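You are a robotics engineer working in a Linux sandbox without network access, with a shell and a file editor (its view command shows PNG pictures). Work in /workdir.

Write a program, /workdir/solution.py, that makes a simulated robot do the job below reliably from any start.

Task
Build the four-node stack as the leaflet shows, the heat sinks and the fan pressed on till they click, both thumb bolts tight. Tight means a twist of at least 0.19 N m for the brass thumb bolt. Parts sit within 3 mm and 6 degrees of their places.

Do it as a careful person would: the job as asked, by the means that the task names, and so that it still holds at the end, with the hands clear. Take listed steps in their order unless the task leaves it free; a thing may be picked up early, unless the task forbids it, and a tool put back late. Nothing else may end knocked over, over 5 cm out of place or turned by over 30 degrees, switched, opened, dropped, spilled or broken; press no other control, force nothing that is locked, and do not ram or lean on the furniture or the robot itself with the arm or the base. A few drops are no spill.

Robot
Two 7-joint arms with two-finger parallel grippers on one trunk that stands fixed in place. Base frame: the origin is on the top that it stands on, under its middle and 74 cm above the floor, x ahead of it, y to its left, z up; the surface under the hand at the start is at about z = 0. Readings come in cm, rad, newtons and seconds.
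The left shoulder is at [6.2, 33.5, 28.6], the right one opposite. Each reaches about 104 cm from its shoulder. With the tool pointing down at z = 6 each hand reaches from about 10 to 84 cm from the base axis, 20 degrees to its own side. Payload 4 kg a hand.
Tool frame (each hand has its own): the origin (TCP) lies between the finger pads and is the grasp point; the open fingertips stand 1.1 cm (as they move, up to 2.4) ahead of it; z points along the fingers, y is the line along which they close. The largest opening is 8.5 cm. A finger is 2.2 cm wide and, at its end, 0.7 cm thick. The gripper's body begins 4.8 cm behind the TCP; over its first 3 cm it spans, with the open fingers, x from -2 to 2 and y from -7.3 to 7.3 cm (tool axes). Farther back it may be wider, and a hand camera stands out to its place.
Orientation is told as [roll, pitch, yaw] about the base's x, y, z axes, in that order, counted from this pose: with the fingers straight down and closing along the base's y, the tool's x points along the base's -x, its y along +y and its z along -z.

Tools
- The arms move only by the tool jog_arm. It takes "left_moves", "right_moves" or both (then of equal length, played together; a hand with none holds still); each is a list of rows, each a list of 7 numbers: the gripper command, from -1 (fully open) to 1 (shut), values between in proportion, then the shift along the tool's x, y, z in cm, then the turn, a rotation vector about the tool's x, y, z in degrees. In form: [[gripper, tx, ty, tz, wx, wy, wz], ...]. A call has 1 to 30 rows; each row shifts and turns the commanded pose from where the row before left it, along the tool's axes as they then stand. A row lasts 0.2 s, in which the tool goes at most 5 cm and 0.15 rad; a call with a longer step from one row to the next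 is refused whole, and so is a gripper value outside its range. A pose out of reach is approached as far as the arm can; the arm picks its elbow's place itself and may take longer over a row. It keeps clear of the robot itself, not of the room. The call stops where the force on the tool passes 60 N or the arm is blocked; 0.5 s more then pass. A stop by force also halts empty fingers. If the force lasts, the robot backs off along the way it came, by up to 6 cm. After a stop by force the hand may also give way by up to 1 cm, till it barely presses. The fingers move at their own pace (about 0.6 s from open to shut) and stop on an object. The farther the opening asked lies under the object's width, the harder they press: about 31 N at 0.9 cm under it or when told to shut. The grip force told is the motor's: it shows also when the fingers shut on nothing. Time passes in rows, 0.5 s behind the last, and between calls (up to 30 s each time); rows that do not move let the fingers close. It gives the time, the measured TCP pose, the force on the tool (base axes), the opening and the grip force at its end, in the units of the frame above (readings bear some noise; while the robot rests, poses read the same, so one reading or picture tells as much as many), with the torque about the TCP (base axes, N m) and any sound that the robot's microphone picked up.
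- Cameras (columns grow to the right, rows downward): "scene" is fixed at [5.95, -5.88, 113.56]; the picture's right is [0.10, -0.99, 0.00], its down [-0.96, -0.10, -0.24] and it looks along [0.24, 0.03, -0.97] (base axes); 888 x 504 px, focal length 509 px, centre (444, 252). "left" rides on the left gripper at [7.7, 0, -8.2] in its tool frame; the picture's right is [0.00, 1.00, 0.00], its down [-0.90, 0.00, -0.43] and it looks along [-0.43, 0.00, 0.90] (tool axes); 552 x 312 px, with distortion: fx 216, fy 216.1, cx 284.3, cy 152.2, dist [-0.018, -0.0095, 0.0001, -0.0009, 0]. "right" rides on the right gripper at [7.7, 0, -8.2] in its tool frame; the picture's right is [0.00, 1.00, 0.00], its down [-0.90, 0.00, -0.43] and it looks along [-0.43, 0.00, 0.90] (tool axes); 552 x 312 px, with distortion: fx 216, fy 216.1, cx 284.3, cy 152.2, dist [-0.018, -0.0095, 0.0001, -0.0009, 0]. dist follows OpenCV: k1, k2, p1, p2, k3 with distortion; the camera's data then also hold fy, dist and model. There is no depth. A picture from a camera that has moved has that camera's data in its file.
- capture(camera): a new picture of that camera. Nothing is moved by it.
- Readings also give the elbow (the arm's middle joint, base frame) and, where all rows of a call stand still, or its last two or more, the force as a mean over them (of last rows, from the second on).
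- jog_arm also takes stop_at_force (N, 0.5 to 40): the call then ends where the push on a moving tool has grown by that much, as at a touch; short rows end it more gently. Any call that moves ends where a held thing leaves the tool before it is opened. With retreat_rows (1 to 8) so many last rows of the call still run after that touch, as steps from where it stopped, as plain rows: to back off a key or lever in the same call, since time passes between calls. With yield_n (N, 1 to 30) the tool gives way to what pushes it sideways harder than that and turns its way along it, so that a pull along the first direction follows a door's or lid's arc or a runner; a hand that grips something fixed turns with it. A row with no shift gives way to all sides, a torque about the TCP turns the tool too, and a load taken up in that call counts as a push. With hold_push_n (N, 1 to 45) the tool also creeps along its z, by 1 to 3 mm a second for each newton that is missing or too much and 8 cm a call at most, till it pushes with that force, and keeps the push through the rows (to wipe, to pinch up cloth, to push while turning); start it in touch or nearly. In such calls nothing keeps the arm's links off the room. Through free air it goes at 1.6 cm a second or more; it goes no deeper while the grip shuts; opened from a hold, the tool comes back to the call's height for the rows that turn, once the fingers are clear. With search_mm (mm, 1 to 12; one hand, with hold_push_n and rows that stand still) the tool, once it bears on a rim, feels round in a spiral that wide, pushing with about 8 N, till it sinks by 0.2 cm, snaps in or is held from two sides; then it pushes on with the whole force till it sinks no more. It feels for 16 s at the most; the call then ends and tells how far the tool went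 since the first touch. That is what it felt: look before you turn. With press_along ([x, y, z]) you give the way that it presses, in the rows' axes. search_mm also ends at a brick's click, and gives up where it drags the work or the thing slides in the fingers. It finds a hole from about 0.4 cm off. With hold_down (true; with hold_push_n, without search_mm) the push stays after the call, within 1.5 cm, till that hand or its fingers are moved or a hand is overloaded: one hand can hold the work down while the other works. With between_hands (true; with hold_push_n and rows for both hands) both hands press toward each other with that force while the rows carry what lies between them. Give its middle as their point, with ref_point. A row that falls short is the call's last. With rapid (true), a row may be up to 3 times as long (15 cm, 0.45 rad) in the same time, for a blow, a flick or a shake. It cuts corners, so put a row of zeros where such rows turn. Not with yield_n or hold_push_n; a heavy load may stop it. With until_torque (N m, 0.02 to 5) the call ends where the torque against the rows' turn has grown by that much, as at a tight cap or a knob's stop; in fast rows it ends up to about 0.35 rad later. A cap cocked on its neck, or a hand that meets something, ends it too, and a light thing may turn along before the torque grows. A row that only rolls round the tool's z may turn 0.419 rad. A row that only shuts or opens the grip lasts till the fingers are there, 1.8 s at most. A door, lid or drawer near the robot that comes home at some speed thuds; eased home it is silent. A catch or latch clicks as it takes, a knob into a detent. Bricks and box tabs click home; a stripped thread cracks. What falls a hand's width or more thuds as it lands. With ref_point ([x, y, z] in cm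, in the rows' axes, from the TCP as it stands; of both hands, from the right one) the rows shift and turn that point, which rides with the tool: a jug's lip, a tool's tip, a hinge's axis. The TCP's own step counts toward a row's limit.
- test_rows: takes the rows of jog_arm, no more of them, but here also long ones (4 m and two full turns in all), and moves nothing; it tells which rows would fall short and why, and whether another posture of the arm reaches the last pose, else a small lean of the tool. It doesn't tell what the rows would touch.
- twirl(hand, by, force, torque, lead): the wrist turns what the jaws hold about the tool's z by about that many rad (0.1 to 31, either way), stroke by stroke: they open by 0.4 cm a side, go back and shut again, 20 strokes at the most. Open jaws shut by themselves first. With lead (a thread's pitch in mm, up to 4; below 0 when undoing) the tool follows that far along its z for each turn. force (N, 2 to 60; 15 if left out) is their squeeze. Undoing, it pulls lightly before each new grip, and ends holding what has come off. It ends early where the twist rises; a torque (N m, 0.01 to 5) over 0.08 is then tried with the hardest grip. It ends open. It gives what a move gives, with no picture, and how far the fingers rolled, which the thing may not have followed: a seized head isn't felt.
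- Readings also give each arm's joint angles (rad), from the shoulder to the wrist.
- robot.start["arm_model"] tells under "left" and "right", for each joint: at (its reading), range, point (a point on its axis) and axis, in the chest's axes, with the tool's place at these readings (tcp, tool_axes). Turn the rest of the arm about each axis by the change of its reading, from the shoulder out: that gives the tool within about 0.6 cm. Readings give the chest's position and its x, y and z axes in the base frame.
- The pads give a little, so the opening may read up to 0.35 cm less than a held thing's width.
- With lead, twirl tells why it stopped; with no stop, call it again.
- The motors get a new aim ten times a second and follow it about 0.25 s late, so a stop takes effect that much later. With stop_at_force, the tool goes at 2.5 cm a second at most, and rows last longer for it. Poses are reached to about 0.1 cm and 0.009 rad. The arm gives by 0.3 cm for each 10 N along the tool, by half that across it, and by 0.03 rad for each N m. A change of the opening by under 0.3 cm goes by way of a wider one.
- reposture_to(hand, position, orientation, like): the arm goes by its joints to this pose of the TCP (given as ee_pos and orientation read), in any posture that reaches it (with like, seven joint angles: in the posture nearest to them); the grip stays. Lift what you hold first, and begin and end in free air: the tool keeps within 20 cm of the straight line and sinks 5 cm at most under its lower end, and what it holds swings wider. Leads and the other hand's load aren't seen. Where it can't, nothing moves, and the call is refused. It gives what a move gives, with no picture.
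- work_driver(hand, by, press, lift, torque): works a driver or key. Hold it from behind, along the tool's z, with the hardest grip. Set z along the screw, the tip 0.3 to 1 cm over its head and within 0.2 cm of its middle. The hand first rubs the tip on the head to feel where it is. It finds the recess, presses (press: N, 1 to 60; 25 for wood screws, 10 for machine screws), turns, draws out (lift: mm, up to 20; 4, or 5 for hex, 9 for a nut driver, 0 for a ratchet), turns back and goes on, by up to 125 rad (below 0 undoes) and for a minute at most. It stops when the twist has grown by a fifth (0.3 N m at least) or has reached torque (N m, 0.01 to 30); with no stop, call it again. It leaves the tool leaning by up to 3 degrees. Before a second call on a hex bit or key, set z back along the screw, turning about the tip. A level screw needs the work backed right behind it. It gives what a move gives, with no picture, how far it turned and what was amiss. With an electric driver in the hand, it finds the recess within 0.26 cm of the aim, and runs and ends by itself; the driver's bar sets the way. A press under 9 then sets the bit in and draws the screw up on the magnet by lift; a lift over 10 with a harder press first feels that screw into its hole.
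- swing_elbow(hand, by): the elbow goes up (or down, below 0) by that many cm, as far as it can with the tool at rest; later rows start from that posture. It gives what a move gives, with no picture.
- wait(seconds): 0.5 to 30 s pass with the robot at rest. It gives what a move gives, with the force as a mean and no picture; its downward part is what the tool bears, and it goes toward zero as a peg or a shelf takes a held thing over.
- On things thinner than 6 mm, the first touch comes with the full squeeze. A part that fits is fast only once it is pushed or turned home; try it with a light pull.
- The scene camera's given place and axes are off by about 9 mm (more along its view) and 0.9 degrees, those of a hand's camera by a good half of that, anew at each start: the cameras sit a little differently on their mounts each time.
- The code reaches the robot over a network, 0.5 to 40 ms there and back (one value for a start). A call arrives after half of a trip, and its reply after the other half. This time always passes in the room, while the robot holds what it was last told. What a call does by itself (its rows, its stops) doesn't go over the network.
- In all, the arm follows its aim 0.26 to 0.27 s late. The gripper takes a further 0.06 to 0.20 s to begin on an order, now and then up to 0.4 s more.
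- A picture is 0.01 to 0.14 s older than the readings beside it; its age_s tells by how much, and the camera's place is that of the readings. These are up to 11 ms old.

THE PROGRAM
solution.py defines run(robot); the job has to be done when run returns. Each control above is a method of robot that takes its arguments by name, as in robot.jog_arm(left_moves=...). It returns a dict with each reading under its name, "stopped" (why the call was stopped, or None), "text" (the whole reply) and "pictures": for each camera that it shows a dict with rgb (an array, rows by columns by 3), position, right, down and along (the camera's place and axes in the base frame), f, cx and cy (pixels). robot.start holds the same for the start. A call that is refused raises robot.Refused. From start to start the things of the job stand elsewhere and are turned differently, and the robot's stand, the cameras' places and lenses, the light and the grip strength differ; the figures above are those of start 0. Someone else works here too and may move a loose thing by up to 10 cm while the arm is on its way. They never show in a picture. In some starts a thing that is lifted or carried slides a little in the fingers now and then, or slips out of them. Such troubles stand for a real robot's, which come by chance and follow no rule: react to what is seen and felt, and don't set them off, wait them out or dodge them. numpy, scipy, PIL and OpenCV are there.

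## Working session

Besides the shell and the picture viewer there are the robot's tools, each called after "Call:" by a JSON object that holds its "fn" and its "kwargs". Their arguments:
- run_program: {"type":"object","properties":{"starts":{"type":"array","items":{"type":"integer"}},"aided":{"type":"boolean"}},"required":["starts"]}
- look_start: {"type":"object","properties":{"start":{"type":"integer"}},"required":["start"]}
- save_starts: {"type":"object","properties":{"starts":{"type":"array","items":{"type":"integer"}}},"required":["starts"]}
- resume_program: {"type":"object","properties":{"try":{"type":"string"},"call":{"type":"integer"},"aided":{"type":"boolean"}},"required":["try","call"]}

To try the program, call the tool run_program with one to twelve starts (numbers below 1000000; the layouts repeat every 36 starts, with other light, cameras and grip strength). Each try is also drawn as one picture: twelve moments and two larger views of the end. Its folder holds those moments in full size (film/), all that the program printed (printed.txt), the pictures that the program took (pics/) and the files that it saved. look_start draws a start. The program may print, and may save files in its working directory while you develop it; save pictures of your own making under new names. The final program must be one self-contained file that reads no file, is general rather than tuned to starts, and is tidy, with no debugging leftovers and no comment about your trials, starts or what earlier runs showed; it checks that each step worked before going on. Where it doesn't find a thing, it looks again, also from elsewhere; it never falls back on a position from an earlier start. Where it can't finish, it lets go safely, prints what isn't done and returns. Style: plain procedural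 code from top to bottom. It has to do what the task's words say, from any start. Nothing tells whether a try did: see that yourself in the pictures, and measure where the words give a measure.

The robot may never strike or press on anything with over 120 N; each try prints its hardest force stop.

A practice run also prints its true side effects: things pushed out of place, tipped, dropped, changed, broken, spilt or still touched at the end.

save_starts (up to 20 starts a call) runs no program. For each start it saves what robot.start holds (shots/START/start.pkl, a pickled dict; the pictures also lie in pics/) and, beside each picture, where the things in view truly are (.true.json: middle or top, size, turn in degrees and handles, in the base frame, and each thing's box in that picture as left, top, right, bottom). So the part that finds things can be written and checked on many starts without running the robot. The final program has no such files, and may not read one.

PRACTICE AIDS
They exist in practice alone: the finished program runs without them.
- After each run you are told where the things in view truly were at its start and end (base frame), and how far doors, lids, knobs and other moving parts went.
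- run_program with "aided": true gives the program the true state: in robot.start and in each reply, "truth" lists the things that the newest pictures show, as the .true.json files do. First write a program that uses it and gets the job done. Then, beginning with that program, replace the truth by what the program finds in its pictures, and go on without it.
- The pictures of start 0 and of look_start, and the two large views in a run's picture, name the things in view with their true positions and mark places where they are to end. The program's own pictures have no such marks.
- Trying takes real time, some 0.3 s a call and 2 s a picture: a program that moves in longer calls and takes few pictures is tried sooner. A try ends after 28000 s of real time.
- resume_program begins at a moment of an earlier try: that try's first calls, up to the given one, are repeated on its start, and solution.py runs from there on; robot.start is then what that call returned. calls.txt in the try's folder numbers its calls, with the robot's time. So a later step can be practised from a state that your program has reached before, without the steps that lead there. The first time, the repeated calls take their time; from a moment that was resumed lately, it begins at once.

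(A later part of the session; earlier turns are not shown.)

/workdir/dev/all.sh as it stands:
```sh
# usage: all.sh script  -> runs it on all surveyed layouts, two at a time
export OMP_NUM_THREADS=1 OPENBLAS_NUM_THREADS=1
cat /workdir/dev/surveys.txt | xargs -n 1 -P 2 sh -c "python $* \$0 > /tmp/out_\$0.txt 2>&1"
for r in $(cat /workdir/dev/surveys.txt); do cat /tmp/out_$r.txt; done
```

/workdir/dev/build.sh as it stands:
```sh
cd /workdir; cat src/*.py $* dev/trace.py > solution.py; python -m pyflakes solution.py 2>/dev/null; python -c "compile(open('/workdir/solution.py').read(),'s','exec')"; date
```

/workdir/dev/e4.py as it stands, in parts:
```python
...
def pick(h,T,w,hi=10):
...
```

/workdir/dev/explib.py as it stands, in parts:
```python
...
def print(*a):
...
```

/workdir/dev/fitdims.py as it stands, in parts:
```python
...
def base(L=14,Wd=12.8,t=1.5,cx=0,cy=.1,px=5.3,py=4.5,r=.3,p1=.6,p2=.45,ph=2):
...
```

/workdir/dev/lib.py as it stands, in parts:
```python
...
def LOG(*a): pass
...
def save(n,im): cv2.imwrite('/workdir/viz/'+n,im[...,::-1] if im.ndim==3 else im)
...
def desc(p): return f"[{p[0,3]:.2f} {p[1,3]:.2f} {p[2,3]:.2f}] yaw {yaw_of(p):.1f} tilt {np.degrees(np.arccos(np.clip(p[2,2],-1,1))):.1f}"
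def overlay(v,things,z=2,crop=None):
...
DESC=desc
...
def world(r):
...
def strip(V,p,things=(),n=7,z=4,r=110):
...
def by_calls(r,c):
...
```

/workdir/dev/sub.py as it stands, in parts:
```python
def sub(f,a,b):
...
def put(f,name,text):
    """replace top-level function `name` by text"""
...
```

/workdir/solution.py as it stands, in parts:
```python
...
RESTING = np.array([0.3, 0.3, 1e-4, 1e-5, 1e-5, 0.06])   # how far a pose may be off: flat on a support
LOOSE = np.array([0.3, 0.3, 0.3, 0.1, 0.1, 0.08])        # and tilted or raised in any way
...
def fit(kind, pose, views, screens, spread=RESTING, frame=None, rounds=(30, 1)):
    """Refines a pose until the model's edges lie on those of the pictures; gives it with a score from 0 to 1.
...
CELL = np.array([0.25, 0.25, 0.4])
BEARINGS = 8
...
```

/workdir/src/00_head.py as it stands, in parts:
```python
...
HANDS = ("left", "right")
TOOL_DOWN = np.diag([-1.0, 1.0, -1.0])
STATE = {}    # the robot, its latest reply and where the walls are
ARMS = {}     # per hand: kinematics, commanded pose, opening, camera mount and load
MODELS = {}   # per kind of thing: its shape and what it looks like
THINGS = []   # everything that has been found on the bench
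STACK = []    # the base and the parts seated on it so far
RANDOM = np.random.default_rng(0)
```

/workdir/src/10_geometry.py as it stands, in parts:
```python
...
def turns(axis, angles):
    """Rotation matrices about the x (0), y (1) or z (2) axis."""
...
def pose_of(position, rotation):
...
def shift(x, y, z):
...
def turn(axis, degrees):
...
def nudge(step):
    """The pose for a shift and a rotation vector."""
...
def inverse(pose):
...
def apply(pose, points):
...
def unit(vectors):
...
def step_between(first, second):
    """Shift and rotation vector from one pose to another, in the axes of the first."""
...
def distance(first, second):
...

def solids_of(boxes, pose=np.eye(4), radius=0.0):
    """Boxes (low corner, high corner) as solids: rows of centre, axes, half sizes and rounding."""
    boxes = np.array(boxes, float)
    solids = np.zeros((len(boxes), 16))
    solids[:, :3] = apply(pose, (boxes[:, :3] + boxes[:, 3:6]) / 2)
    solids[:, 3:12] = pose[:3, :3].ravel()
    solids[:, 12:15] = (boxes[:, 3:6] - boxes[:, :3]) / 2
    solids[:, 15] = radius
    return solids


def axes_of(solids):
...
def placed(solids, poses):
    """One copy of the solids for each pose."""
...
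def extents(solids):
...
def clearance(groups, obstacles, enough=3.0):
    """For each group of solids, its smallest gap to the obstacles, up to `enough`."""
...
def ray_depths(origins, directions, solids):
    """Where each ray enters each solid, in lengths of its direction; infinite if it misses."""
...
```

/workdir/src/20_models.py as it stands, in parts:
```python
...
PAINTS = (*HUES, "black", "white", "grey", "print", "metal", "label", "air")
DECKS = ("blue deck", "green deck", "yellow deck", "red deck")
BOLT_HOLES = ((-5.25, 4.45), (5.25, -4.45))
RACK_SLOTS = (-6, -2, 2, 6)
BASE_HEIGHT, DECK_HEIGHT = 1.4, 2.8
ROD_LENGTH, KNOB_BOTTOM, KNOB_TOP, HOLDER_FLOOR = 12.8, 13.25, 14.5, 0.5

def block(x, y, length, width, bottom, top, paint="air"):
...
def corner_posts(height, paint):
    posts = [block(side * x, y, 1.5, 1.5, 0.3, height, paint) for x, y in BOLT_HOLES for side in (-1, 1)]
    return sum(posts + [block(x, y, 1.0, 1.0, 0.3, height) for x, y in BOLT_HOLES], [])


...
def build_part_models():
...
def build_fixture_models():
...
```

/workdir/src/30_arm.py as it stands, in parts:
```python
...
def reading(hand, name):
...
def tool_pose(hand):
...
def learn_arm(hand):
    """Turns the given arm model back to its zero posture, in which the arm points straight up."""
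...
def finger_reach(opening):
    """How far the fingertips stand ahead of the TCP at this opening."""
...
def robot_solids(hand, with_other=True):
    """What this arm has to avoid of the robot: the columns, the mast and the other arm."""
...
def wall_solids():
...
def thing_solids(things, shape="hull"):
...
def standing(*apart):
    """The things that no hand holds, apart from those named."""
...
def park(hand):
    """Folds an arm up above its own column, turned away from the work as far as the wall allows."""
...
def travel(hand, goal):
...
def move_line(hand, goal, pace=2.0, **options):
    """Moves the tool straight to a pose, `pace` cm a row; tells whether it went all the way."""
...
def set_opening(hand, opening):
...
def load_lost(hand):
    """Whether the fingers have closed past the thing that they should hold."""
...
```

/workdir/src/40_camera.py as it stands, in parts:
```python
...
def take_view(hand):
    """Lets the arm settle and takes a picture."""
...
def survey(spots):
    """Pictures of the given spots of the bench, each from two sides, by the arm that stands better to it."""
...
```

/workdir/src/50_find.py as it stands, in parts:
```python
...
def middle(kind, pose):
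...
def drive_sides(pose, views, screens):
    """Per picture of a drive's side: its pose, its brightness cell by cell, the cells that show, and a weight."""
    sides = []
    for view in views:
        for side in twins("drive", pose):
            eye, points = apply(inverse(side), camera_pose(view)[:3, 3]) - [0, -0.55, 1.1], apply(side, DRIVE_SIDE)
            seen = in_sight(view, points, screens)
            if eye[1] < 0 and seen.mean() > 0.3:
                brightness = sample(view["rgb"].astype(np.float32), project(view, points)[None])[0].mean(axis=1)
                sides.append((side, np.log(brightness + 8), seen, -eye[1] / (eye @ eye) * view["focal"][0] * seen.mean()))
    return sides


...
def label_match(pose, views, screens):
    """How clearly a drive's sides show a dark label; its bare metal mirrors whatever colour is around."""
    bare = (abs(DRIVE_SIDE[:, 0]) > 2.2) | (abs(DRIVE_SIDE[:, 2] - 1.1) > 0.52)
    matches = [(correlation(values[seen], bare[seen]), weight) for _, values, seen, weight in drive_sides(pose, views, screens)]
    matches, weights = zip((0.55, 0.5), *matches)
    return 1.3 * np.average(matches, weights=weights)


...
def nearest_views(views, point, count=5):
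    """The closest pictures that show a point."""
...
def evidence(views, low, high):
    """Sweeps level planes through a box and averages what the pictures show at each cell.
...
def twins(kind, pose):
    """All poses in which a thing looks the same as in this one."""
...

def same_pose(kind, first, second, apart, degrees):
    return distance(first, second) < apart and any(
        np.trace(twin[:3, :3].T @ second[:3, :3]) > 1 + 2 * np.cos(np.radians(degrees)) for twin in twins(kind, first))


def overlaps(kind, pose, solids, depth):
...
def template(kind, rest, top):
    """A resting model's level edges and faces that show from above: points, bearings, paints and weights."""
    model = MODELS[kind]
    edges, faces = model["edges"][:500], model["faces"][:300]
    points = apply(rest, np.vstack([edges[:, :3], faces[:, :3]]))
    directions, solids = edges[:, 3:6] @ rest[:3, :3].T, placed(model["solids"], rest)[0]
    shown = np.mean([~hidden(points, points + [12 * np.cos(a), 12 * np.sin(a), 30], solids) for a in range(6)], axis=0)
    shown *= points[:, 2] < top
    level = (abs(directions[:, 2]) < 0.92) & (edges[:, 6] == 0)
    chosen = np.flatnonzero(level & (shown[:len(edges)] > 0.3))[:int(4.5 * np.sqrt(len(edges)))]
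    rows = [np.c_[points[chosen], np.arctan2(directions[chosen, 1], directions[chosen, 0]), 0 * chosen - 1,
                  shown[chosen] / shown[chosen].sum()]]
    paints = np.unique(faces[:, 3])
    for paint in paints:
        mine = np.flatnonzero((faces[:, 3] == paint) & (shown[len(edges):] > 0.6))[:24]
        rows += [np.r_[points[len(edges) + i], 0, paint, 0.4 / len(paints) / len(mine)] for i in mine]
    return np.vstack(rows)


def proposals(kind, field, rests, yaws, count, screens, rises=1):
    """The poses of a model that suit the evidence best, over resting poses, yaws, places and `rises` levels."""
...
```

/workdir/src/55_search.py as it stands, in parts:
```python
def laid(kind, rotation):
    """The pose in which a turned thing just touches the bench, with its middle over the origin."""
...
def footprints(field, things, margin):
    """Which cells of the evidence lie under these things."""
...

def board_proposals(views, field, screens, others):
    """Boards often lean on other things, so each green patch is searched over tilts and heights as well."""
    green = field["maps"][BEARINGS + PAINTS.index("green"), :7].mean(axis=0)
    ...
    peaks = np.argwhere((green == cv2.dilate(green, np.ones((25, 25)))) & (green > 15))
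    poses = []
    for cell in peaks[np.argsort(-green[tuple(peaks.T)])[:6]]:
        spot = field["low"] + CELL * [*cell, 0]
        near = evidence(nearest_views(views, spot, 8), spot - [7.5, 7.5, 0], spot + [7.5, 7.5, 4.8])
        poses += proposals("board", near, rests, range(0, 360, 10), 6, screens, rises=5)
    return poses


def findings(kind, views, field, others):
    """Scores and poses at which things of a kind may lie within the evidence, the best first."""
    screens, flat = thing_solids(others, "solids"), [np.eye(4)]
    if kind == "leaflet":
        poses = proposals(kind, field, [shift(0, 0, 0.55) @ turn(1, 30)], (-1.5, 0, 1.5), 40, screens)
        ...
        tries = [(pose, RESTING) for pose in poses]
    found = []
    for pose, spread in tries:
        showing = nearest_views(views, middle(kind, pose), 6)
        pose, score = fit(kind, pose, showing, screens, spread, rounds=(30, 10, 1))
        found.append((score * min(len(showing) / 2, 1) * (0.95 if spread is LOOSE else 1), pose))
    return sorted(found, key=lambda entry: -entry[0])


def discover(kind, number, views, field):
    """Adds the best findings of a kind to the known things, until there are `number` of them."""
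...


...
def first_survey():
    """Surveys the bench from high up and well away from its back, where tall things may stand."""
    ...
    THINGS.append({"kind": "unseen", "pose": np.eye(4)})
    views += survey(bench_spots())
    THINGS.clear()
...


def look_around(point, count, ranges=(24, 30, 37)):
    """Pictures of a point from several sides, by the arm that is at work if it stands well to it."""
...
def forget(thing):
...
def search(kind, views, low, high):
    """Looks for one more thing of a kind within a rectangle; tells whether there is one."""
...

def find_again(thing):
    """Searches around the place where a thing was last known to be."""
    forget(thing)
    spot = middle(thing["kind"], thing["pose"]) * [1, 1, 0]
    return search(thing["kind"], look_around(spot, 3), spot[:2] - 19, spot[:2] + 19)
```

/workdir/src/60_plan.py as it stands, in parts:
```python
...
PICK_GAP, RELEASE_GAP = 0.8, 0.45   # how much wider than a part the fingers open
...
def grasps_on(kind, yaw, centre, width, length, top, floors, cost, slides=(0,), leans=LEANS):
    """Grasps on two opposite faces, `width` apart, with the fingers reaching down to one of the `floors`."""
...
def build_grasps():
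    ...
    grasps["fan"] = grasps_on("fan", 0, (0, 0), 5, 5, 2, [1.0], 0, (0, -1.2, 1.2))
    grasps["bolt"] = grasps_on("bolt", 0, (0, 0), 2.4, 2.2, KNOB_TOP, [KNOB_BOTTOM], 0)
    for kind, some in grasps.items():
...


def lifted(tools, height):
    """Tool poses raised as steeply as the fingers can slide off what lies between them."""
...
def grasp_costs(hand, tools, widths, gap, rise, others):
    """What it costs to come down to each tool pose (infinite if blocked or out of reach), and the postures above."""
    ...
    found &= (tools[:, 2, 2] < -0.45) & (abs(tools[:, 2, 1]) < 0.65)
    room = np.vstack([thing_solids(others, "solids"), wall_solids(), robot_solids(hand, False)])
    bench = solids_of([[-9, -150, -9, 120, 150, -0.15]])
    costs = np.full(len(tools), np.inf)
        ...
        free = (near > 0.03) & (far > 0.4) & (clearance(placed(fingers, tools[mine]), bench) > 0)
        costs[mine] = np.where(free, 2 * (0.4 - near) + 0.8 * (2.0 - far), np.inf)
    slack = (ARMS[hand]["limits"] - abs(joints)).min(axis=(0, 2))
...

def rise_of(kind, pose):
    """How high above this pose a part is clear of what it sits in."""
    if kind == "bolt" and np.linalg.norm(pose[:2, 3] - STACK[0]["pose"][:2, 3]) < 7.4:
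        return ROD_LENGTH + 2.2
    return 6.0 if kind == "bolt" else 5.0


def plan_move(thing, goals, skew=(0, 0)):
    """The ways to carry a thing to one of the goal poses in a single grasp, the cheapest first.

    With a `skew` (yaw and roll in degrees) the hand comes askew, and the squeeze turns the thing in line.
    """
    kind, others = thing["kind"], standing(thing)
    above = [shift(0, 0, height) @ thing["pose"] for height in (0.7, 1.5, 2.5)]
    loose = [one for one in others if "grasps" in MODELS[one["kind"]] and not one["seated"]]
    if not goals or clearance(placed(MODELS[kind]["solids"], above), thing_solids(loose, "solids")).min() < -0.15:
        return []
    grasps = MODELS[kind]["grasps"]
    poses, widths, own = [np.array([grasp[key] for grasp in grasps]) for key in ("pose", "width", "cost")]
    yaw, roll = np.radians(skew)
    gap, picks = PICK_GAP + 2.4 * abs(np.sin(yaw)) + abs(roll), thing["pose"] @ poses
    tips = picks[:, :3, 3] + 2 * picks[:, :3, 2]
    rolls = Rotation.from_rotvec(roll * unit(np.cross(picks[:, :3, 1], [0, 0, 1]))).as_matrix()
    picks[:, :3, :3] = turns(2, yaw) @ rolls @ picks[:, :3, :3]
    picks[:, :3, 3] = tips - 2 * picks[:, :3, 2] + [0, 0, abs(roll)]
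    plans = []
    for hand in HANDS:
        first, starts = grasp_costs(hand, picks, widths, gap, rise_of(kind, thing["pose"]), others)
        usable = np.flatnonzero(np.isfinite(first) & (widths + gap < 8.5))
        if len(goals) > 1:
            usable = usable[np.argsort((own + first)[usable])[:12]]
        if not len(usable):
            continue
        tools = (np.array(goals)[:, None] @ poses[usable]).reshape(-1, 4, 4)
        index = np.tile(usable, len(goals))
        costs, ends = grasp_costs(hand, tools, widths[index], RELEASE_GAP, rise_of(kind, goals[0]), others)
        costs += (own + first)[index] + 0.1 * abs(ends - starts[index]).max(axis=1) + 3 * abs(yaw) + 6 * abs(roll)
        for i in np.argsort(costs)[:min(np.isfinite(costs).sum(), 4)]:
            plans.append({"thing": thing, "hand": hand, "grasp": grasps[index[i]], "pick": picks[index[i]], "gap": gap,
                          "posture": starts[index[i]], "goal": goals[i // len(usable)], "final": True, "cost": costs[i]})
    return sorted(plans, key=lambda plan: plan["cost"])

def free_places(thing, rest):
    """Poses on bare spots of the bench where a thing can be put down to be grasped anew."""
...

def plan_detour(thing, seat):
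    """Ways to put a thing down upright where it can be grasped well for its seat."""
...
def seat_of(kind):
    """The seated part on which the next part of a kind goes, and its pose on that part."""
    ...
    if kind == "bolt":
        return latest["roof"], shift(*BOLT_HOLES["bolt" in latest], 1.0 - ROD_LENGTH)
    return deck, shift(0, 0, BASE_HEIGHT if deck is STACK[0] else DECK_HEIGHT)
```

View /workdir/viz/a.png

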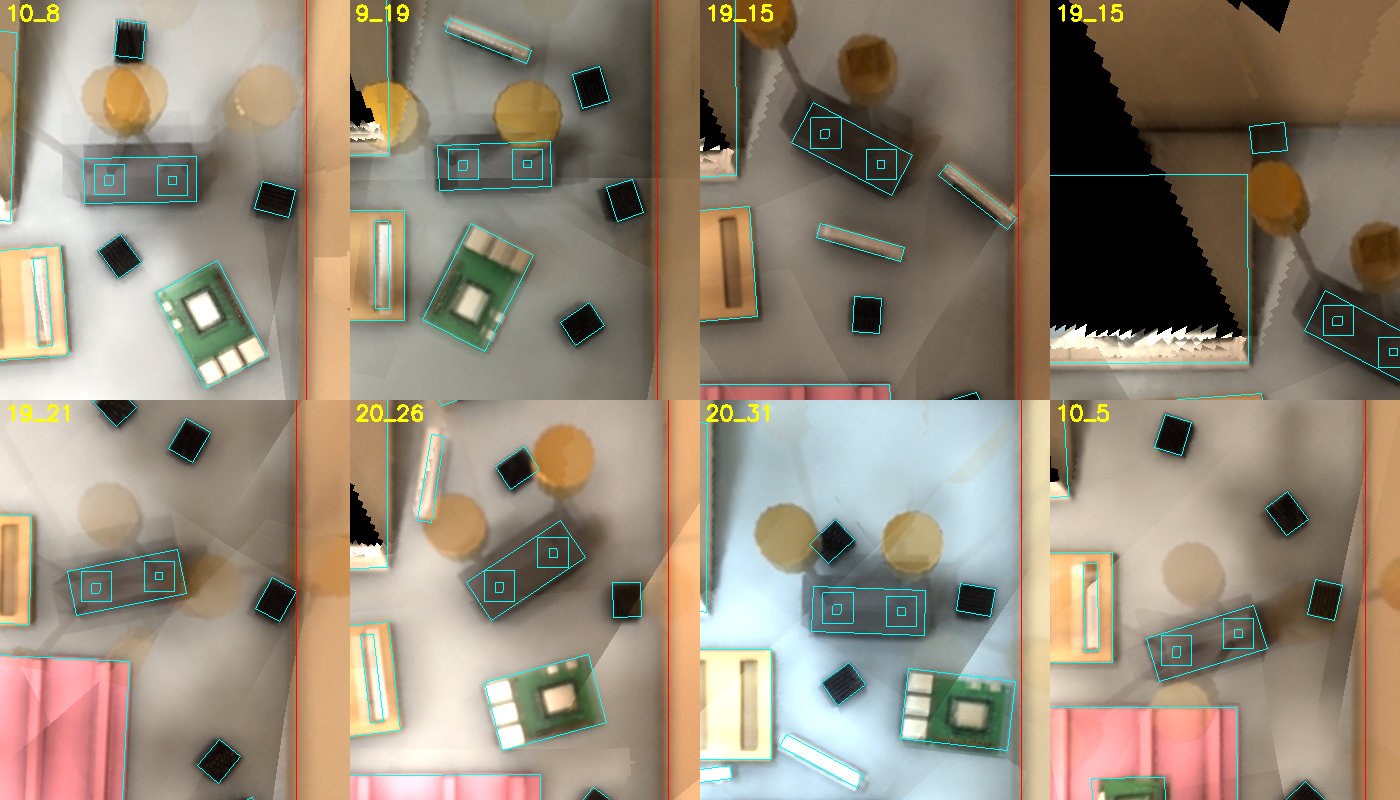

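```bash
cd /workdir
for s in 0 3 5 7 9 11; do grep -A1 "TRUE load" runs/015_start$s/log.txt | sed -E 's/ r[0-9]+ c[0-9]+\]/]/; s/ +/ /g' | paste - - - | awk -v s=$s '{print s, $0}' | python3 -c "
import sys,re
for l in sys.stdin:
    m=re.search(r'mm\) \[([^]]*)\] tilt (\S+)',l)
    if m and (max(abs(float(x)) for x in m.group(1).split())>2 or float(m.group(2))>2 or 'bolt' in l): print(l.strip()[:260])
"; done; for k in "last look" support after; do echo $k; cat runs/015_*/log.txt | grep "\] $k" | sed -E "s/.*\] $k //; s/(blue|green|yellow|red) //; s/heat //; s/True//; s/ \[.*//" | awk '{a[$1]=a[$1]" "$2} END{for(k in a) print "  ",k,a[k]}'; done
python - <<'E'
exec(open('/workdir/dev/lib.py').read())
build_part_models();build_fixture_models()
v=by_calls('15_0',503);l=ARMS[v['hand']]['load'];l['pose']=v['tool']@l['in hand']
c=apply(l['pose'],[0,0,8])
save('a.png',np.hstack([overlay(v,[],5,(c,300)),overlay(v,[l],5,(c,300))]))
E
```

```text
0 [416 761s] TRUE load heat sink off(tool mm) [-2.48 0.62 1. ] tilt 2 0	[416 761s] view 76 left	--
9 [135 254s] TRUE load heat sink off(tool mm) [ 0.72 -0.22 3.23] tilt 1 0	[135 254s] view 32 right
11 [256 473s] TRUE load board off(tool mm) [0.17 0.31 3.76] tilt 5 0	[256 473s] view 50 left	--
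11 [340 626s] TRUE load board off(tool mm) [ 3.43 -0.6 7.84] tilt 6 0	[340 626s] view 62 left
last look
   fan  0.62
   sink  0.43 0.48 0.3 0.48 0.25 0.4 0.42 0.52 0.44 0.48 0.24 0.37 0.4 0.41 0.36 0.43
   board  0.23 0.28 0.25 0.19 0.31 0.26 0.24 0.14 0.25 0.23 0.21 0.32 0.28 0.29 0.24 0.18 0.17
   drive  0.2 0.17 0.13 0.19 0.32 0.32 0.3 0.17 0.37 0.2 0.19 0.24 0.26 0.33 0.21
   bolt  0.32
   deck  0.45 0.43 0.4 0.44 0.01 0.36 0.41 0.49 0.45 0.38 0.47 0.43 0.37 0.44 0.38 0.37 0.44 0.43
   roof  0.31
support
   board  0.27 0.22 0.22 0.28 0.27 0.27 0.29 0.22 0.19 0.28 0.28 0.2
   base  0.39 0.3 0.25 0.41 0.35 0.44
   deck  0.3 0.33 0.35 0.45 0.39 0.34 0.36 0.36 0.23 0.49 0.43 0.42 0.37 0.32 0.38 0.45 0.42 0.4 0.35 0.44 0.3 0.43 0.3 0.36 0.35 0.19 0.37 0.44 0.27 0.34 0.21 0.28 0.51 0.42 0.35 0.33 0.25 0.34 0.35 0.29
   roof  0.3 0.38
after
   fan  0.3
   sink  0.21 0.2 False 0.1 False 0.16 0.16 0.14 0.21 0.14 0.15 0.22 0.14 False
   board  0.22 0.2 0.21 False 0.21 0.23 0.29 0.22 0.05 0.19 0.25 0.26 0.31 0.38 0.24 0.26 0.14
   drive  0.27 0.41 0.29 0.38 0.32 0.54 0.34 False 0.47 0.34 0.18 0.34 0.22 False 0.21
   deck  0.4 0.43 0.31 0.44 0.39 0.42 0.46 0.45 0.36 0.43 0.41 0.31 0.42 0.36 0.38 0.36
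   roof  0.31
```

View /workdir/viz/a.png

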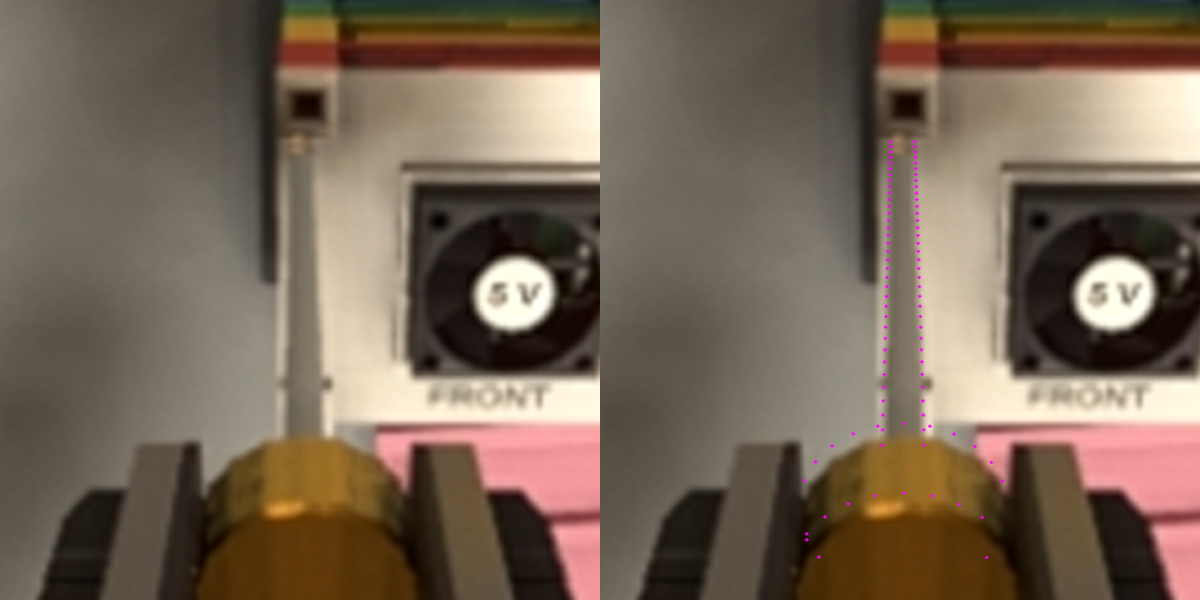

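```bash
cd /workdir && cp -r src /tmp/src_c3 && python - <<'E'
import sys; sys.path.insert(0,'dev')
from sub import *
sub('00_','''RANDOM =''','''MISSES = []   # the tool poses of grasps and pushes that came to nothing
RANDOM =''')
sub('20_','''ROD_LENGTH, KNOB_BOTTOM, KNOB_TOP, HOLDER_FLOOR = 12.8, 13.25, 14.5, 0.5''','''ROD_LENGTH, KNOB_BOTTOM, KNOB_TOP, KNOB_WIDTH = 12.8, 13.25, 14.5, 2.4
HOLDER_FLOOR, THREAD_LENGTH, THREAD_PITCH = 0.5, 0.5, 0.1''')
sub('20_','''block(x, y, 1.0, 1.0, 0.3, height)''','''block(x, y, 0.9, 0.9, 0.3, height)''')
sub('10_','''def solids_of(''','''def alike(poses, pose, apart, degrees):
    """Which of the poses lie within a distance and an angle of another."""
    poses = np.reshape(poses, (-1, 4, 4))
    near = np.linalg.norm(poses[:, :3, 3] - pose[:3, 3], axis=1) < apart
    return near & ((poses[:, :3, :3] * pose[:3, :3]).sum(axis=(1, 2)) >= 1 + 2 * np.cos(np.radians(degrees)))


def solids_of(''')
put('50_','same_pose','''
def same_pose(kind, first, second, apart, degrees):
    return distance(first, second) < apart and alike(twins(kind, first), second, apart, degrees).any()
''')
sub('50_','''    shown = np.mean(''','''    points[:len(edges)] += edges[:, 6:] * np.cross(directions, [0, 0, 1])
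    shown = np.mean(''')
sub('50_','''    level = (abs(directions[:, 2]) < 0.92) & (edges[:, 6] == 0)
''','''    level = abs(directions[:, 2]) < 0.92
''')
sub('50_','''    poses = []
    for _, pose in sorted(found, key=lambda entry: -entry[0]):
        if not any(same_pose(kind, pose, kept, 1.2, 20) for kept in poses) and not overlaps(kind, pose, screens, 0.7):
''','''    poses, known = [], [middle(kind, thing["pose"]) for thing in THINGS if thing["kind"] == kind]
    for _, pose in sorted(found, key=lambda entry: -entry[0]):
        if any(np.linalg.norm(middle(kind, pose) - spot) < 2 for spot in known):
            continue
        if not any(same_pose(kind, pose, kept, 1.2, 20) for kept in poses) and not overlaps(kind, pose, screens, 0.7):
''')

# ---- search
put('55_','board_proposals','''
def tilted_proposals(kind, views, spot, rest, yaws, screens):
    """Poses near a spot and up to 1.6 cm above it in which a thing leans on others."""
    rests = [shift(0, 0, spot[2]) @ laid(kind, turn(2, way) @ turn(0, tilt) @ turn(2, -way) @ rest)
             for tilt, ways in ((0, 1), (13, 8), (27, 12)) for way in np.arange(ways) * 360 / ways]
    reach = np.linalg.norm(MODELS[kind]["hull"][0, 12:15]) + 2.4
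    near = evidence(nearest_views(views, spot, 8), spot - [reach, reach, 0], spot + [reach, reach, 0.65 * reach])
    return proposals(kind, near, rests, yaws, 6, screens, rises=5)


def board_proposals(views, field, screens, others):
    """Boards often lean on other things, so each green patch is searched over tilts and heights as well."""
    green = field["maps"][BEARINGS + PAINTS.index("green"), :7].mean(axis=0)
    green[footprints(field, [thing for thing in others if thing["kind"] in ("green deck", "board")], 0.5)] = 0
    green = cv2.GaussianBlur(green, (0, 0), 7, borderType=cv2.BORDER_CONSTANT)
    peaks = np.argwhere((green == cv2.dilate(green, np.ones((25, 25)))) & (green > 15))
    spots = [field["low"] + CELL * [*cell, 0] for cell in peaks[np.argsort(-green[tuple(peaks.T)])[:6]]]
    return sum((tilted_proposals("board", views, spot, np.eye(4), range(0, 360, 10), screens) for spot in spots), [])


def ranked(kind, tries, views, screens):
    """Fits each trial pose within its spread; gives scores and poses, the best first."""
    found = []
    for pose, spread in tries:
        showing = nearest_views(views, middle(kind, pose), 6)
        pose, score = fit(kind, pose, showing, screens, spread, rounds=(30, 10, 1))
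        found.append((score * min(len(showing) / 2, 1) * (0.95 if spread is LOOSE else 1), pose))
    return sorted(found, key=lambda entry: -entry[0])


def fallen_findings(kind, views, low, high):
    """Scores and poses for a thing that may lie any way up and on top of others, within a rectangle."""
    screens = thing_solids(standing(), "solids")
    under = thing_solids([thing for thing in standing() if thing["kind"] not in ("leaflet", "bolt")])
    under = under[((under[:, :2] > low - 5) & (under[:, :2] < high + 5)).all(axis=1)]
    top = (under[:, 2] + extents(under)[:, 2]).max(initial=0)
    field = evidence(views, [*low, 0], [*high, top + 3.6])
    sides = {"drive": [(0, 0), (0, 90)], "heat sink": [(0, 0), (0, 90), (1, 90)], "fan": [(0, 0), (0, 90), (0, 180)],
             "bolt": [(0, 86)]}.get(kind, [(0, 0), (0, 180)])
    tries = []
    for rest in (laid(kind, turn(*side)) for side in sides):
        for pose in proposals(kind, field, [rest], range(0, 360, 10), 4, screens, rises=int(top / CELL[2]) + 1):
            hull = placed(MODELS[kind]["hull"], pose)[0]
            spot = np.r_[hull[-1, :2], max((hull[:, 2] - extents(hull)[:, 2]).min() - 1.2, 0)]
            attitude = pose_of([0, 0, 0], pose[:3, :3])
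            tries.append((shift(*spot[:2], 0) @ laid(kind, attitude), RESTING))
            tries += [(one, LOOSE) for one in [pose] + tilted_proposals(kind, views, spot, attitude, range(-15, 20, 5), screens)]
    supports, bench = np.vstack([screens, wall_solids()]), solids_of([[-9, -150, -9, 120, 150, 0]])
    found = []
    for score, pose in ranked(kind, tries, views, screens):
        gap, height = [clearance(placed(MODELS[kind]["solids"], pose), solids)[0] for solids in (supports, bench)]
        flat = height < 0.45 and abs(pose[2, :3]).max() > 0.995
        found.append((score * (height > -0.25) * (1 if flat or gap < 0.3 else 0.6), pose))
    return found
''')
sub('55_','''    found = []
    for pose, spread in tries:
        showing = nearest_views(views, middle(kind, pose), 6)
        pose, score = fit(kind, pose, showing, screens, spread, rounds=(30, 10, 1))
        found.append((score * min(len(showing) / 2, 1) * (0.95 if spread is LOOSE else 1), pose))
    return sorted(found, key=lambda entry: -entry[0])


def discover''','''    return ranked(kind, tries, views, screens)


def discover''')
sub('55_','''def findings(kind, views, field, others):
    """Scores and poses at which things of a kind may lie within the evidence, the best first."""
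    screens, flat = thing_solids(others, "solids"), [np.eye(4)]
''','''def findings(kind, views, field):
    """Scores and poses at which things of a kind may lie within the evidence, the best first."""
    others = standing()
    screens, flat = thing_solids(others, "solids"), [np.eye(4)]
''')
put('55_','discover','''
def of_kind(kind):
    return [thing for thing in THINGS if thing["kind"] == kind]


def accept(kind, number, found):
    """Adds the best findings of a kind to the known things, until there are `number` of them."""
    for score, pose in sorted(found, key=lambda entry: -entry[0]):
        known = of_kind(kind)
        taken = overlaps(kind, pose, thing_solids(known), 0.3) or any(distance(pose, one["pose"]) < 2 for one in known)
        if kind == "leaflet":
            taken = any(distance(pose, one["pose"]) < 42 for one in known)
        if kind not in ("bolt", "holder"):
            taken |= overlaps(kind, pose, thing_solids(standing(), "solids"), 0.2 if kind == "drive" else 0.35)
        if not taken and score > 0.1: LOG("found" if len(known) < number else "  spare", kind, round(score, 2), DESC(pose))  #DEV
        if len(known) < number and score > 0.12 and not taken:
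            THINGS.append({"kind": kind, "pose": pose, "score": score, "seated": False})


def discover(kind, number, views, field):
    accept(kind, number, findings(kind, views, field))
''')
put('55_','search','''
def search(kind, views, low, high, more=1, fallen=False):
    """Looks for more things of a kind within a rectangle, also in odd poses if one has fallen or none shows well."""
    low, high = np.maximum(low, [-4, STATE["side wall"]]), np.minimum(high, [STATE["back wall"], 150])
    bottom, top = (13.8, 15.0) if kind == "bolt" else (0, 4.4)
    field = evidence(views, [*low, bottom], [*high, top])
    if kind in ("drive", "heat sink"):
        field["maps"][:, :, footprints(field, standing(), 0.3)] = 0
    found = findings(kind, views, field)
    if fallen or not found or found[0][0] < 0.18:
        found += fallen_findings(kind, views, low, high)
    accept(kind, len(of_kind(kind)) + more, found)
''')
put('55_','find_again','''
def find_again(thing):
    """Searches around the place where a thing was last known to be."""
    forget(thing)
    spot = middle(thing["kind"], thing["pose"])
    upright_bolt = thing["kind"] == "bolt" and thing["pose"][2, 3] < 1 and thing["pose"][2, 2] > 0.9
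    fallen = thing["pose"][2, 3] > 0.7 or thing["pose"][2, 2] < 0.99
    on_stack = np.linalg.norm(spot[:2] - STACK[0]["pose"][:2, 3]) < 10
    spot[2] = top_plate()["pose"][2, 3] if on_stack else 10 * upright_bolt
    search(thing["kind"], look_around(spot, 4 if fallen else 3), spot[:2] - 19, spot[:2] + 19, fallen=fallen)


def read_label(drive):
    """Tells the top of a drive that lies on its side from the two dark gaps between the words of its label."""
    views = look_around(middle("drive", drive["pose"]), 2, (17, 21, 27, 34))
    screens = thing_solids(standing(drive), "solids")
    pose = fit("drive", drive["pose"], views, screens, RESTING / 3, rounds=(6, 1))[0]
    x, line = DRIVE_SIDE[:, 0], abs(DRIVE_SIDE[:, 2] - 1.1) < 0.25
    pattern = line * sum(side * np.exp(-((x + side * gap) / 0.13) ** 2) for gap in (-0.47, 0.83) for side in (-1, 1))
    upright = sum(weight * (values @ pattern) for values, seen, weight in drive_sides(pose, views, screens) if seen[line].all())
    LOG("label", upright)  #DEV
    drive.update(read=True, pose=pose if upright >= 0 else pose @ shift(0, 0, 2.2) @ turn(1, 180))


def top_plate():
    return next(thing for thing in STACK[::-1] if thing["kind"] in (*DECKS, "base", "roof"))


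def move_stack(pose):
    """Lets all parts of the stack follow its top plate to a new pose."""
    change = pose @ inverse(top_plate()["pose"])
    for thing in STACK:
        thing["pose"] = change @ thing["pose"]


def find_stack():
    """Searches for the stack by its top plate, around the place where it stood."""
    kind, before = top_plate()["kind"], top_plate()["pose"]
    spot, screens = before[:3, 3], thing_solids(standing(*STACK), "solids")
    views = look_around(spot, 3)
    field = evidence(views, spot - [20, 20, 0], spot + [20, 20, 3.6])
    poses = proposals(kind, field, [pose_of([0, 0, spot[2]], before[:3, :3])], range(-80, 81, 4), 4, screens)
    for score, pose in ranked(kind, [(pose, RESTING) for pose in poses], views, screens)[:1]:
        LOG("stack", score, DESC(before), DESC(pose))  #DEV
        if score > 0.12:
            move_stack(pose)
''')
sub('50_','''its pose, its brightness''','''its brightness''')
sub('50_','''sides.append((side, np.log''','''sides.append((np.log''')
sub('50_','''for _, values, seen, weight in''','''for values, seen, weight in''')

# ---- plan
sub('60_','''grasps_on("bolt", 0, (0, 0), 2.4, 2.2, KNOB_TOP, [KNOB_BOTTOM], 0)''','''grasps_on("bolt", 0, (0, 0), KNOB_WIDTH, 2.2, KNOB_TOP, [KNOB_BOTTOM - 0.3, KNOB_BOTTOM], 0, (0, -0.6, 0.6))''')
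sub('60_','''    room = np.vstack([thing_solids(others, "solids"), wall_solids(), robot_solids(hand, False)])
''','''    bolts = thing_solids([thing for thing in others if thing["kind"] == "bolt"])
    room = np.vstack([thing_solids(others, "solids"), bolts, wall_solids(), robot_solids(hand, False)])
''')
sub('60_','''2 * (0.4 - near) + 0.8 * (2.0 - far)''','''12 * (0.4 - near) ** 2 + 0.8 * (2.0 - far)''')
put('60_','rise_of','''
def rise_of(kind, pose):
    """How high above this pose a part is clear of what it sits in."""
    if kind != "bolt" or pose[2, 2] < 0.9:
        return 5.0
    return ROD_LENGTH + 1.7 if np.linalg.norm(pose[:2, 3] - STACK[0]["pose"][:2, 3]) < 7.4 else 6.0


def miss_costs(tools):
    """Tool poses like those that have failed before are tried later."""
    return sum(0.8 * alike(tools, missed, 3, 180) + 2 * alike(tools, missed, 1, 12) for missed in MISSES)


def cheapest(plans):
    return min(plans, key=lambda plan: plan["cost"], default={"cost": 30})


def plan_picks(thing, skew=(0, 0)):
    """The ways to grasp a thing and lift it, the cheapest first.

    With a `skew` (yaw and roll in degrees) the hand comes askew, and the squeeze turns the thing in line.
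    """
    kind, others = thing["kind"], standing(thing)
    above = [shift(0, 0, height) @ thing["pose"] for height in (0.7, 1.5, 2.5)]
    loose = [one for one in others if "grasps" in MODELS[one["kind"]] and not one["seated"]]
    if clearance(placed(MODELS[kind]["solids"], above), thing_solids(loose, "solids")).min() < -0.15:
        return []
    grasps = MODELS[kind]["grasps"]
    poses, widths, own = [np.array([grasp[key] for grasp in grasps]) for key in ("pose", "width", "cost")]
    yaw, roll = np.radians(skew)
    gap, picks = PICK_GAP + 2.4 * abs(np.sin(yaw)) + abs(roll), thing["pose"] @ poses
    tips = picks[:, :3, 3] + 2 * picks[:, :3, 2]
    rolls = Rotation.from_rotvec(roll * unit(np.cross(picks[:, :3, 1], [0, 0, 1]))).as_matrix()
    picks[:, :3, :3] = turns(2, yaw) @ rolls @ picks[:, :3, :3]
    picks[:, :3, 3] = tips - 2 * picks[:, :3, 2] + [0, 0, 0.3 * abs(roll)]
    plans = []
    for hand in HANDS:
        costs, starts = grasp_costs(hand, picks, widths, gap, rise_of(kind, thing["pose"]), others)
        costs += own + miss_costs(picks) + 3 * abs(yaw) + 6 * abs(roll)
        plans += [{"thing": thing, "hand": hand, "grasp": grasps[i], "tool": picks[i], "opening": widths[i] + gap,
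                   "posture": starts[i], "cost": costs[i]} for i in np.flatnonzero(np.isfinite(costs) & (widths + gap < 8.5))]
    return sorted(plans, key=lambda plan: plan["cost"])
''')
put('60_','plan_move','''
def plan_move(picks, goals, job):
    """Extends ways to pick a thing up into ways to carry it to one of the goal poses."""
    plans = []
    for hand in HANDS:
        mine = [pick for pick in picks if pick["hand"] == hand][:720 // max(len(goals), 1)]
        if not mine or not goals:
            continue
        thing = mine[0]["thing"]
        tools = (np.array(goals)[:, None] @ [pick["grasp"]["pose"] for pick in mine]).reshape(-1, 4, 4)
        pairs = [(goal, pick) for goal in goals for pick in mine]
        widths = np.array([pick["grasp"]["width"] for _, pick in pairs])
        costs, ends = grasp_costs(hand, tools, widths, RELEASE_GAP, rise_of(thing["kind"], goals[0]), standing(thing))
        costs += [pick["cost"] + 0.1 * abs(end - pick["posture"]).max() for (_, pick), end in zip(pairs, ends)]
        for i in np.argsort(costs)[:min(np.isfinite(costs).sum(), 4)]:
            plans.append(dict(pairs[i][1], job=job, goal=pairs[i][0], arrival=ends[i], cost=costs[i]))
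    return plans
''')
put('60_','free_places','''
def free_places(thing):
    """Poses on bare spots of the bench, or for a bolt in its holder, where a thing can be put down to be grasped anew."""
    if thing["kind"] == "bolt":
        holes = [holder["pose"] @ shift(x, 0, HOLDER_FLOOR) for holder in of_kind("holder") for x in (-2.5, 2.5)]
        return [hole for hole in holes if all(one is thing or distance(hole, one["pose"]) > 1 for one in of_kind("bolt"))]
    side, hull = STATE["side wall"], MODELS[thing["kind"]]["hull"]
    room = np.vstack([thing_solids(standing(thing)), wall_solids(), robot_solids("left", False)])
    poses = np.array([shift(x, y, 0) @ turn(2, yaw) for x, y, yaw in
                      RANDOM.uniform([10, side + 8, 0], [STATE["back wall"] - 24, side + 82, 360], (3000, 3))])
    space = clearance(placed(hull, poses), room, 3.0)
    cramped = np.maximum(28 - np.linalg.norm(poses[:, :2, 3] - ARMS["right"]["points"][0, :2], axis=1), 0)
    space -= 0.075 * cramped * (space > 1)
    return [poses[i] for i in np.argsort(-space, kind="stable")[:60] if space[i] > 0.5]


def supposing(thing, pose, judge):
    """What `judge` says of a thing if it lay in another pose."""
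    here, thing["pose"] = thing["pose"], pose
    verdict = judge(thing)
    thing["pose"] = here
    return verdict
''')
put('60_','plan_detour','''
def plan_detour(thing, seat=None):
    """Ways to put a thing down upright on a free spot, from which it can be grasped well for its seat."""
    goals = free_places(thing)
    most = np.array({"heat sink": (45, 0), "drive": (30, 35), "bolt": (0, 0)}.get(thing["kind"], (30, 10)))
    plans = plan_move(plan_picks(thing), goals, "detour")
    for count in range(150 * most.any()):
        if cheapest(plans)["cost"] < 4 + count / 15:
            break
        skew = most * RANDOM.uniform(-1, 1, 2) * [count % 5 != 4, count % 2 == 0 and count > 20]
        plans += plan_move(plan_picks(thing, skew), goals, "detour")
    plans = sorted(plans, key=lambda plan: plan["cost"])[:10]
    for plan in plans * (seat is not None):
        plan["cost"] += 2 + supposing(thing, plan["goal"], lambda one: cheapest(plan_move(plan_picks(one), [seat], "seat")))["cost"]
    return plans


def pick_cost(thing):
    return cheapest([pick for yaw in (0, -20, 20, -40, 40) for pick in plan_picks(thing, (yaw, 0))[:1]])["cost"]


def pushing_tools(spot, heading, count=400):
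    """Random poses of the shut fingers a little behind a spot, with a flat side toward it, and their costs."""
    along, across, back = RANDOM.uniform([-45, -35, 1.1], [45, 35, 2.4], (count, 3)).T
    rotations = (turns(2, np.radians(heading)) @ turns(1, np.radians(along)) @ turns(0, np.radians(across))
                 @ turns(2, np.pi / 2 * RANDOM.integers(4, size=count)) @ TOOL_DOWN)
    tips = spot - back[:, None] * turn(2, heading)[:3, 0]
    tips[:, 2] += abs(rotations[:, 2]) @ [1.1, 0.75, 0]
    tools = np.array([pose_of(tip, rotation) for tip, rotation in zip(tips, rotations)])
    return tools @ shift(0, 0, -finger_reach(0)), (along / 35) ** 2 + (across / 25) ** 2


def plan_push(thing, lengths, onward):
    """Ways to shove a thing over the bench with shut fingers; `onward` tells what it costs to go on from there."""
    kind, here, others = thing["kind"], thing["pose"], standing(thing)
    hull = placed(MODELS[kind]["hull"], here)[0, -1:]
    room = np.vstack([thing_solids(others, "solids"), wall_solids(), robot_solids("left", False)])
    plans = []
    for heading in range(0, 360, 10):
        way = turn(2, heading)[:3, 0]
        spot = hull[0, :3] + ray_depths(hull[0, :3], way[None], hull)[0, 0] * way - [0, 0, extents(hull)[0, 2] - 0.15]
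        tools, own = pushing_tools(spot, heading)
        squareness = abs(way @ axes_of(hull[0])).max()
        own += miss_costs(tools) + squareness * np.sqrt(1.0001 - squareness ** 2) * np.linalg.norm(hull[0, 12:15])
        for hand in HANDS:
            costs, starts = grasp_costs(hand, tools, 0 * own, 0, 5.0, standing())
            for length in lengths:
                path = [shift(*way * run + [0, 0, 0.1]) @ here for run in np.linspace(0, length, 9)]
                space = clearance(placed(MODELS[kind]["hull"], path), room, 0.5)
                usable = np.flatnonzero(np.isfinite(costs))
                if not len(usable) or (space < space[0] - 0.05).any():
                    break
                runs = length + (spot - (tools @ shift(0, 0, finger_reach(0)))[usable, :3, 3]) @ way - 0.9
                ends = np.array([shift(*way * run) for run in runs]) @ tools[usable]
                later, joints = grasp_costs(hand, ends, 0 * runs, 0, 5.0, others)
                costs[usable] = np.where(abs(joints - starts[usable]).max(axis=1) < 0.7, np.maximum(costs[usable], later), np.inf)
                best = np.argmin((costs + own)[usable])
                plans.append({"job": "push", "thing": thing, "hand": hand, "tool": tools[usable[best]], "opening": 0,
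                              "posture": starts[usable[best]], "stroke": way * runs[best], "goal": shift(*way * length) @ here,
                              "cost": (costs + own)[usable[best]] + 0.15 * length + 4})
    plans = [plan for plan in sorted(plans, key=lambda plan: plan["cost"])[:60] if np.isfinite(plan["cost"])]
    for plan in plans:
        plan["cost"] += supposing(thing, plan["goal"], onward)
    return plans


def plan_strokes(hole, others):
    """Clockwise strokes with which a hand can turn the bolt in a hole, straight from above."""
    grasp = pose_of([0, 0, KNOB_BOTTOM + 0.1 + finger_reach(KNOB_WIDTH)], TOOL_DOWN)
    tools = np.array([shift(*hole[:3, 3]) @ turn(2, -yaw) @ grasp for yaw in range(0, 510, 10)])
    plans = []
    for hand in HANDS:
        costs, joints = grasp_costs(hand, tools, np.full(len(tools), KNOB_WIDTH), 1.0, 4.0, others)
        for first in range(36):
            for last in range(first + 1, first + 16):
                if np.isinf(costs[[first, last]]).any() or abs(joints[last] - joints[last - 1]).max() > 0.25:
                    break
                plans.append({"hand": hand, "tool": tools[first], "posture": joints[first], "angle": 10 * (last - first),
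                              "cost": costs[first:last + 1].max() + 30 / (last - first)})
    return [plan for plan in plans if plan["angle"] >= 40]


def stroke_cost(base):
    """What it will cost to tighten both bolts of a stack built on this base."""
    height = BASE_HEIGHT + len(DECKS) * DECK_HEIGHT + 1.0 - ROD_LENGTH
    return sum(cheapest(plan_strokes(base["pose"] @ shift(*hole, height), of_kind("leaflet")))["cost"] for hole in BOLT_HOLES)
''')
sub('60_','''        return latest["roof"], shift(*BOLT_HOLES["bolt" in latest], 1.0 - ROD_LENGTH)
    return deck, shift(0, 0, BASE_HEIGHT if deck is STACK[0] else DECK_HEIGHT)
''','''        first_taken = "bolt" in latest and step_between(latest["roof"]["pose"], latest["bolt"]["pose"])[0] < 0
        return latest["roof"], shift(*BOLT_HOLES[int(first_taken)], 1.0 - ROD_LENGTH + THREAD_LENGTH)
    return deck, shift(0, 0, BASE_HEIGHT if deck is STACK[0] else DECK_HEIGHT)


def next_plans(kind):
    """Ways to bring a part of a kind nearer to its seat: straight there, by a free spot, by a push or by clearing around it."""
    support, offset = seat_of(kind)
    seat = support["pose"] @ offset
    loose = [thing for thing in THINGS if "grasps" in MODELS[thing["kind"]] and not thing["seated"]]
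    wanted = [thing for thing in loose if thing["kind"] == kind]
    plans = [plan for thing in wanted for plan in plan_move(plan_picks(thing), [seat], "seat")]
    if cheapest(plans)["cost"] > 4.5:
        plans += [plan for thing in wanted for plan in plan_detour(thing, seat)]
    if cheapest(plans)["cost"] > 11:
        plans += [plan for thing in wanted if rise_of(kind, thing["pose"]) == 5
                  for plan in plan_push(thing, (3, 6, 9, 12), pick_cost)]
    if cheapest(plans)["cost"] >= 30:
        plans += [plan for thing in loose if thing["kind"] not in (kind, "bolt")
                  and any(distance(thing["pose"], one["pose"]) < 10 for one in wanted) for plan in plan_detour(thing)]
    for plan in plans:
        plan["cost"] += 20 * max(0.18 - plan["thing"]["score"], 0)
    return plans
''')
E
cat > src/70_handle.py <<'E'


# ---------------------------------------------------------------- picking and placing

SEAT_DEPTHS = {"drive": 0.9, "heat sink": 0.24, "fan": 0.8}
CLICKING = ("heat sink", "fan")


def screens_for(*things):
    return thing_solids([one for one in THINGS if not any(one is thing for thing in things)], "solids")


def let_go(hand):
    """Opens the fingers a little and draws them up and away."""
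    arm = ARMS[hand]
    arm["load"]["pose"] = tool_pose(hand) @ arm["load"]["in hand"]
    set_opening(hand, max(arm["load"]["width"], reading(hand, "opening")) + RELEASE_GAP)
    arm["load"] = None
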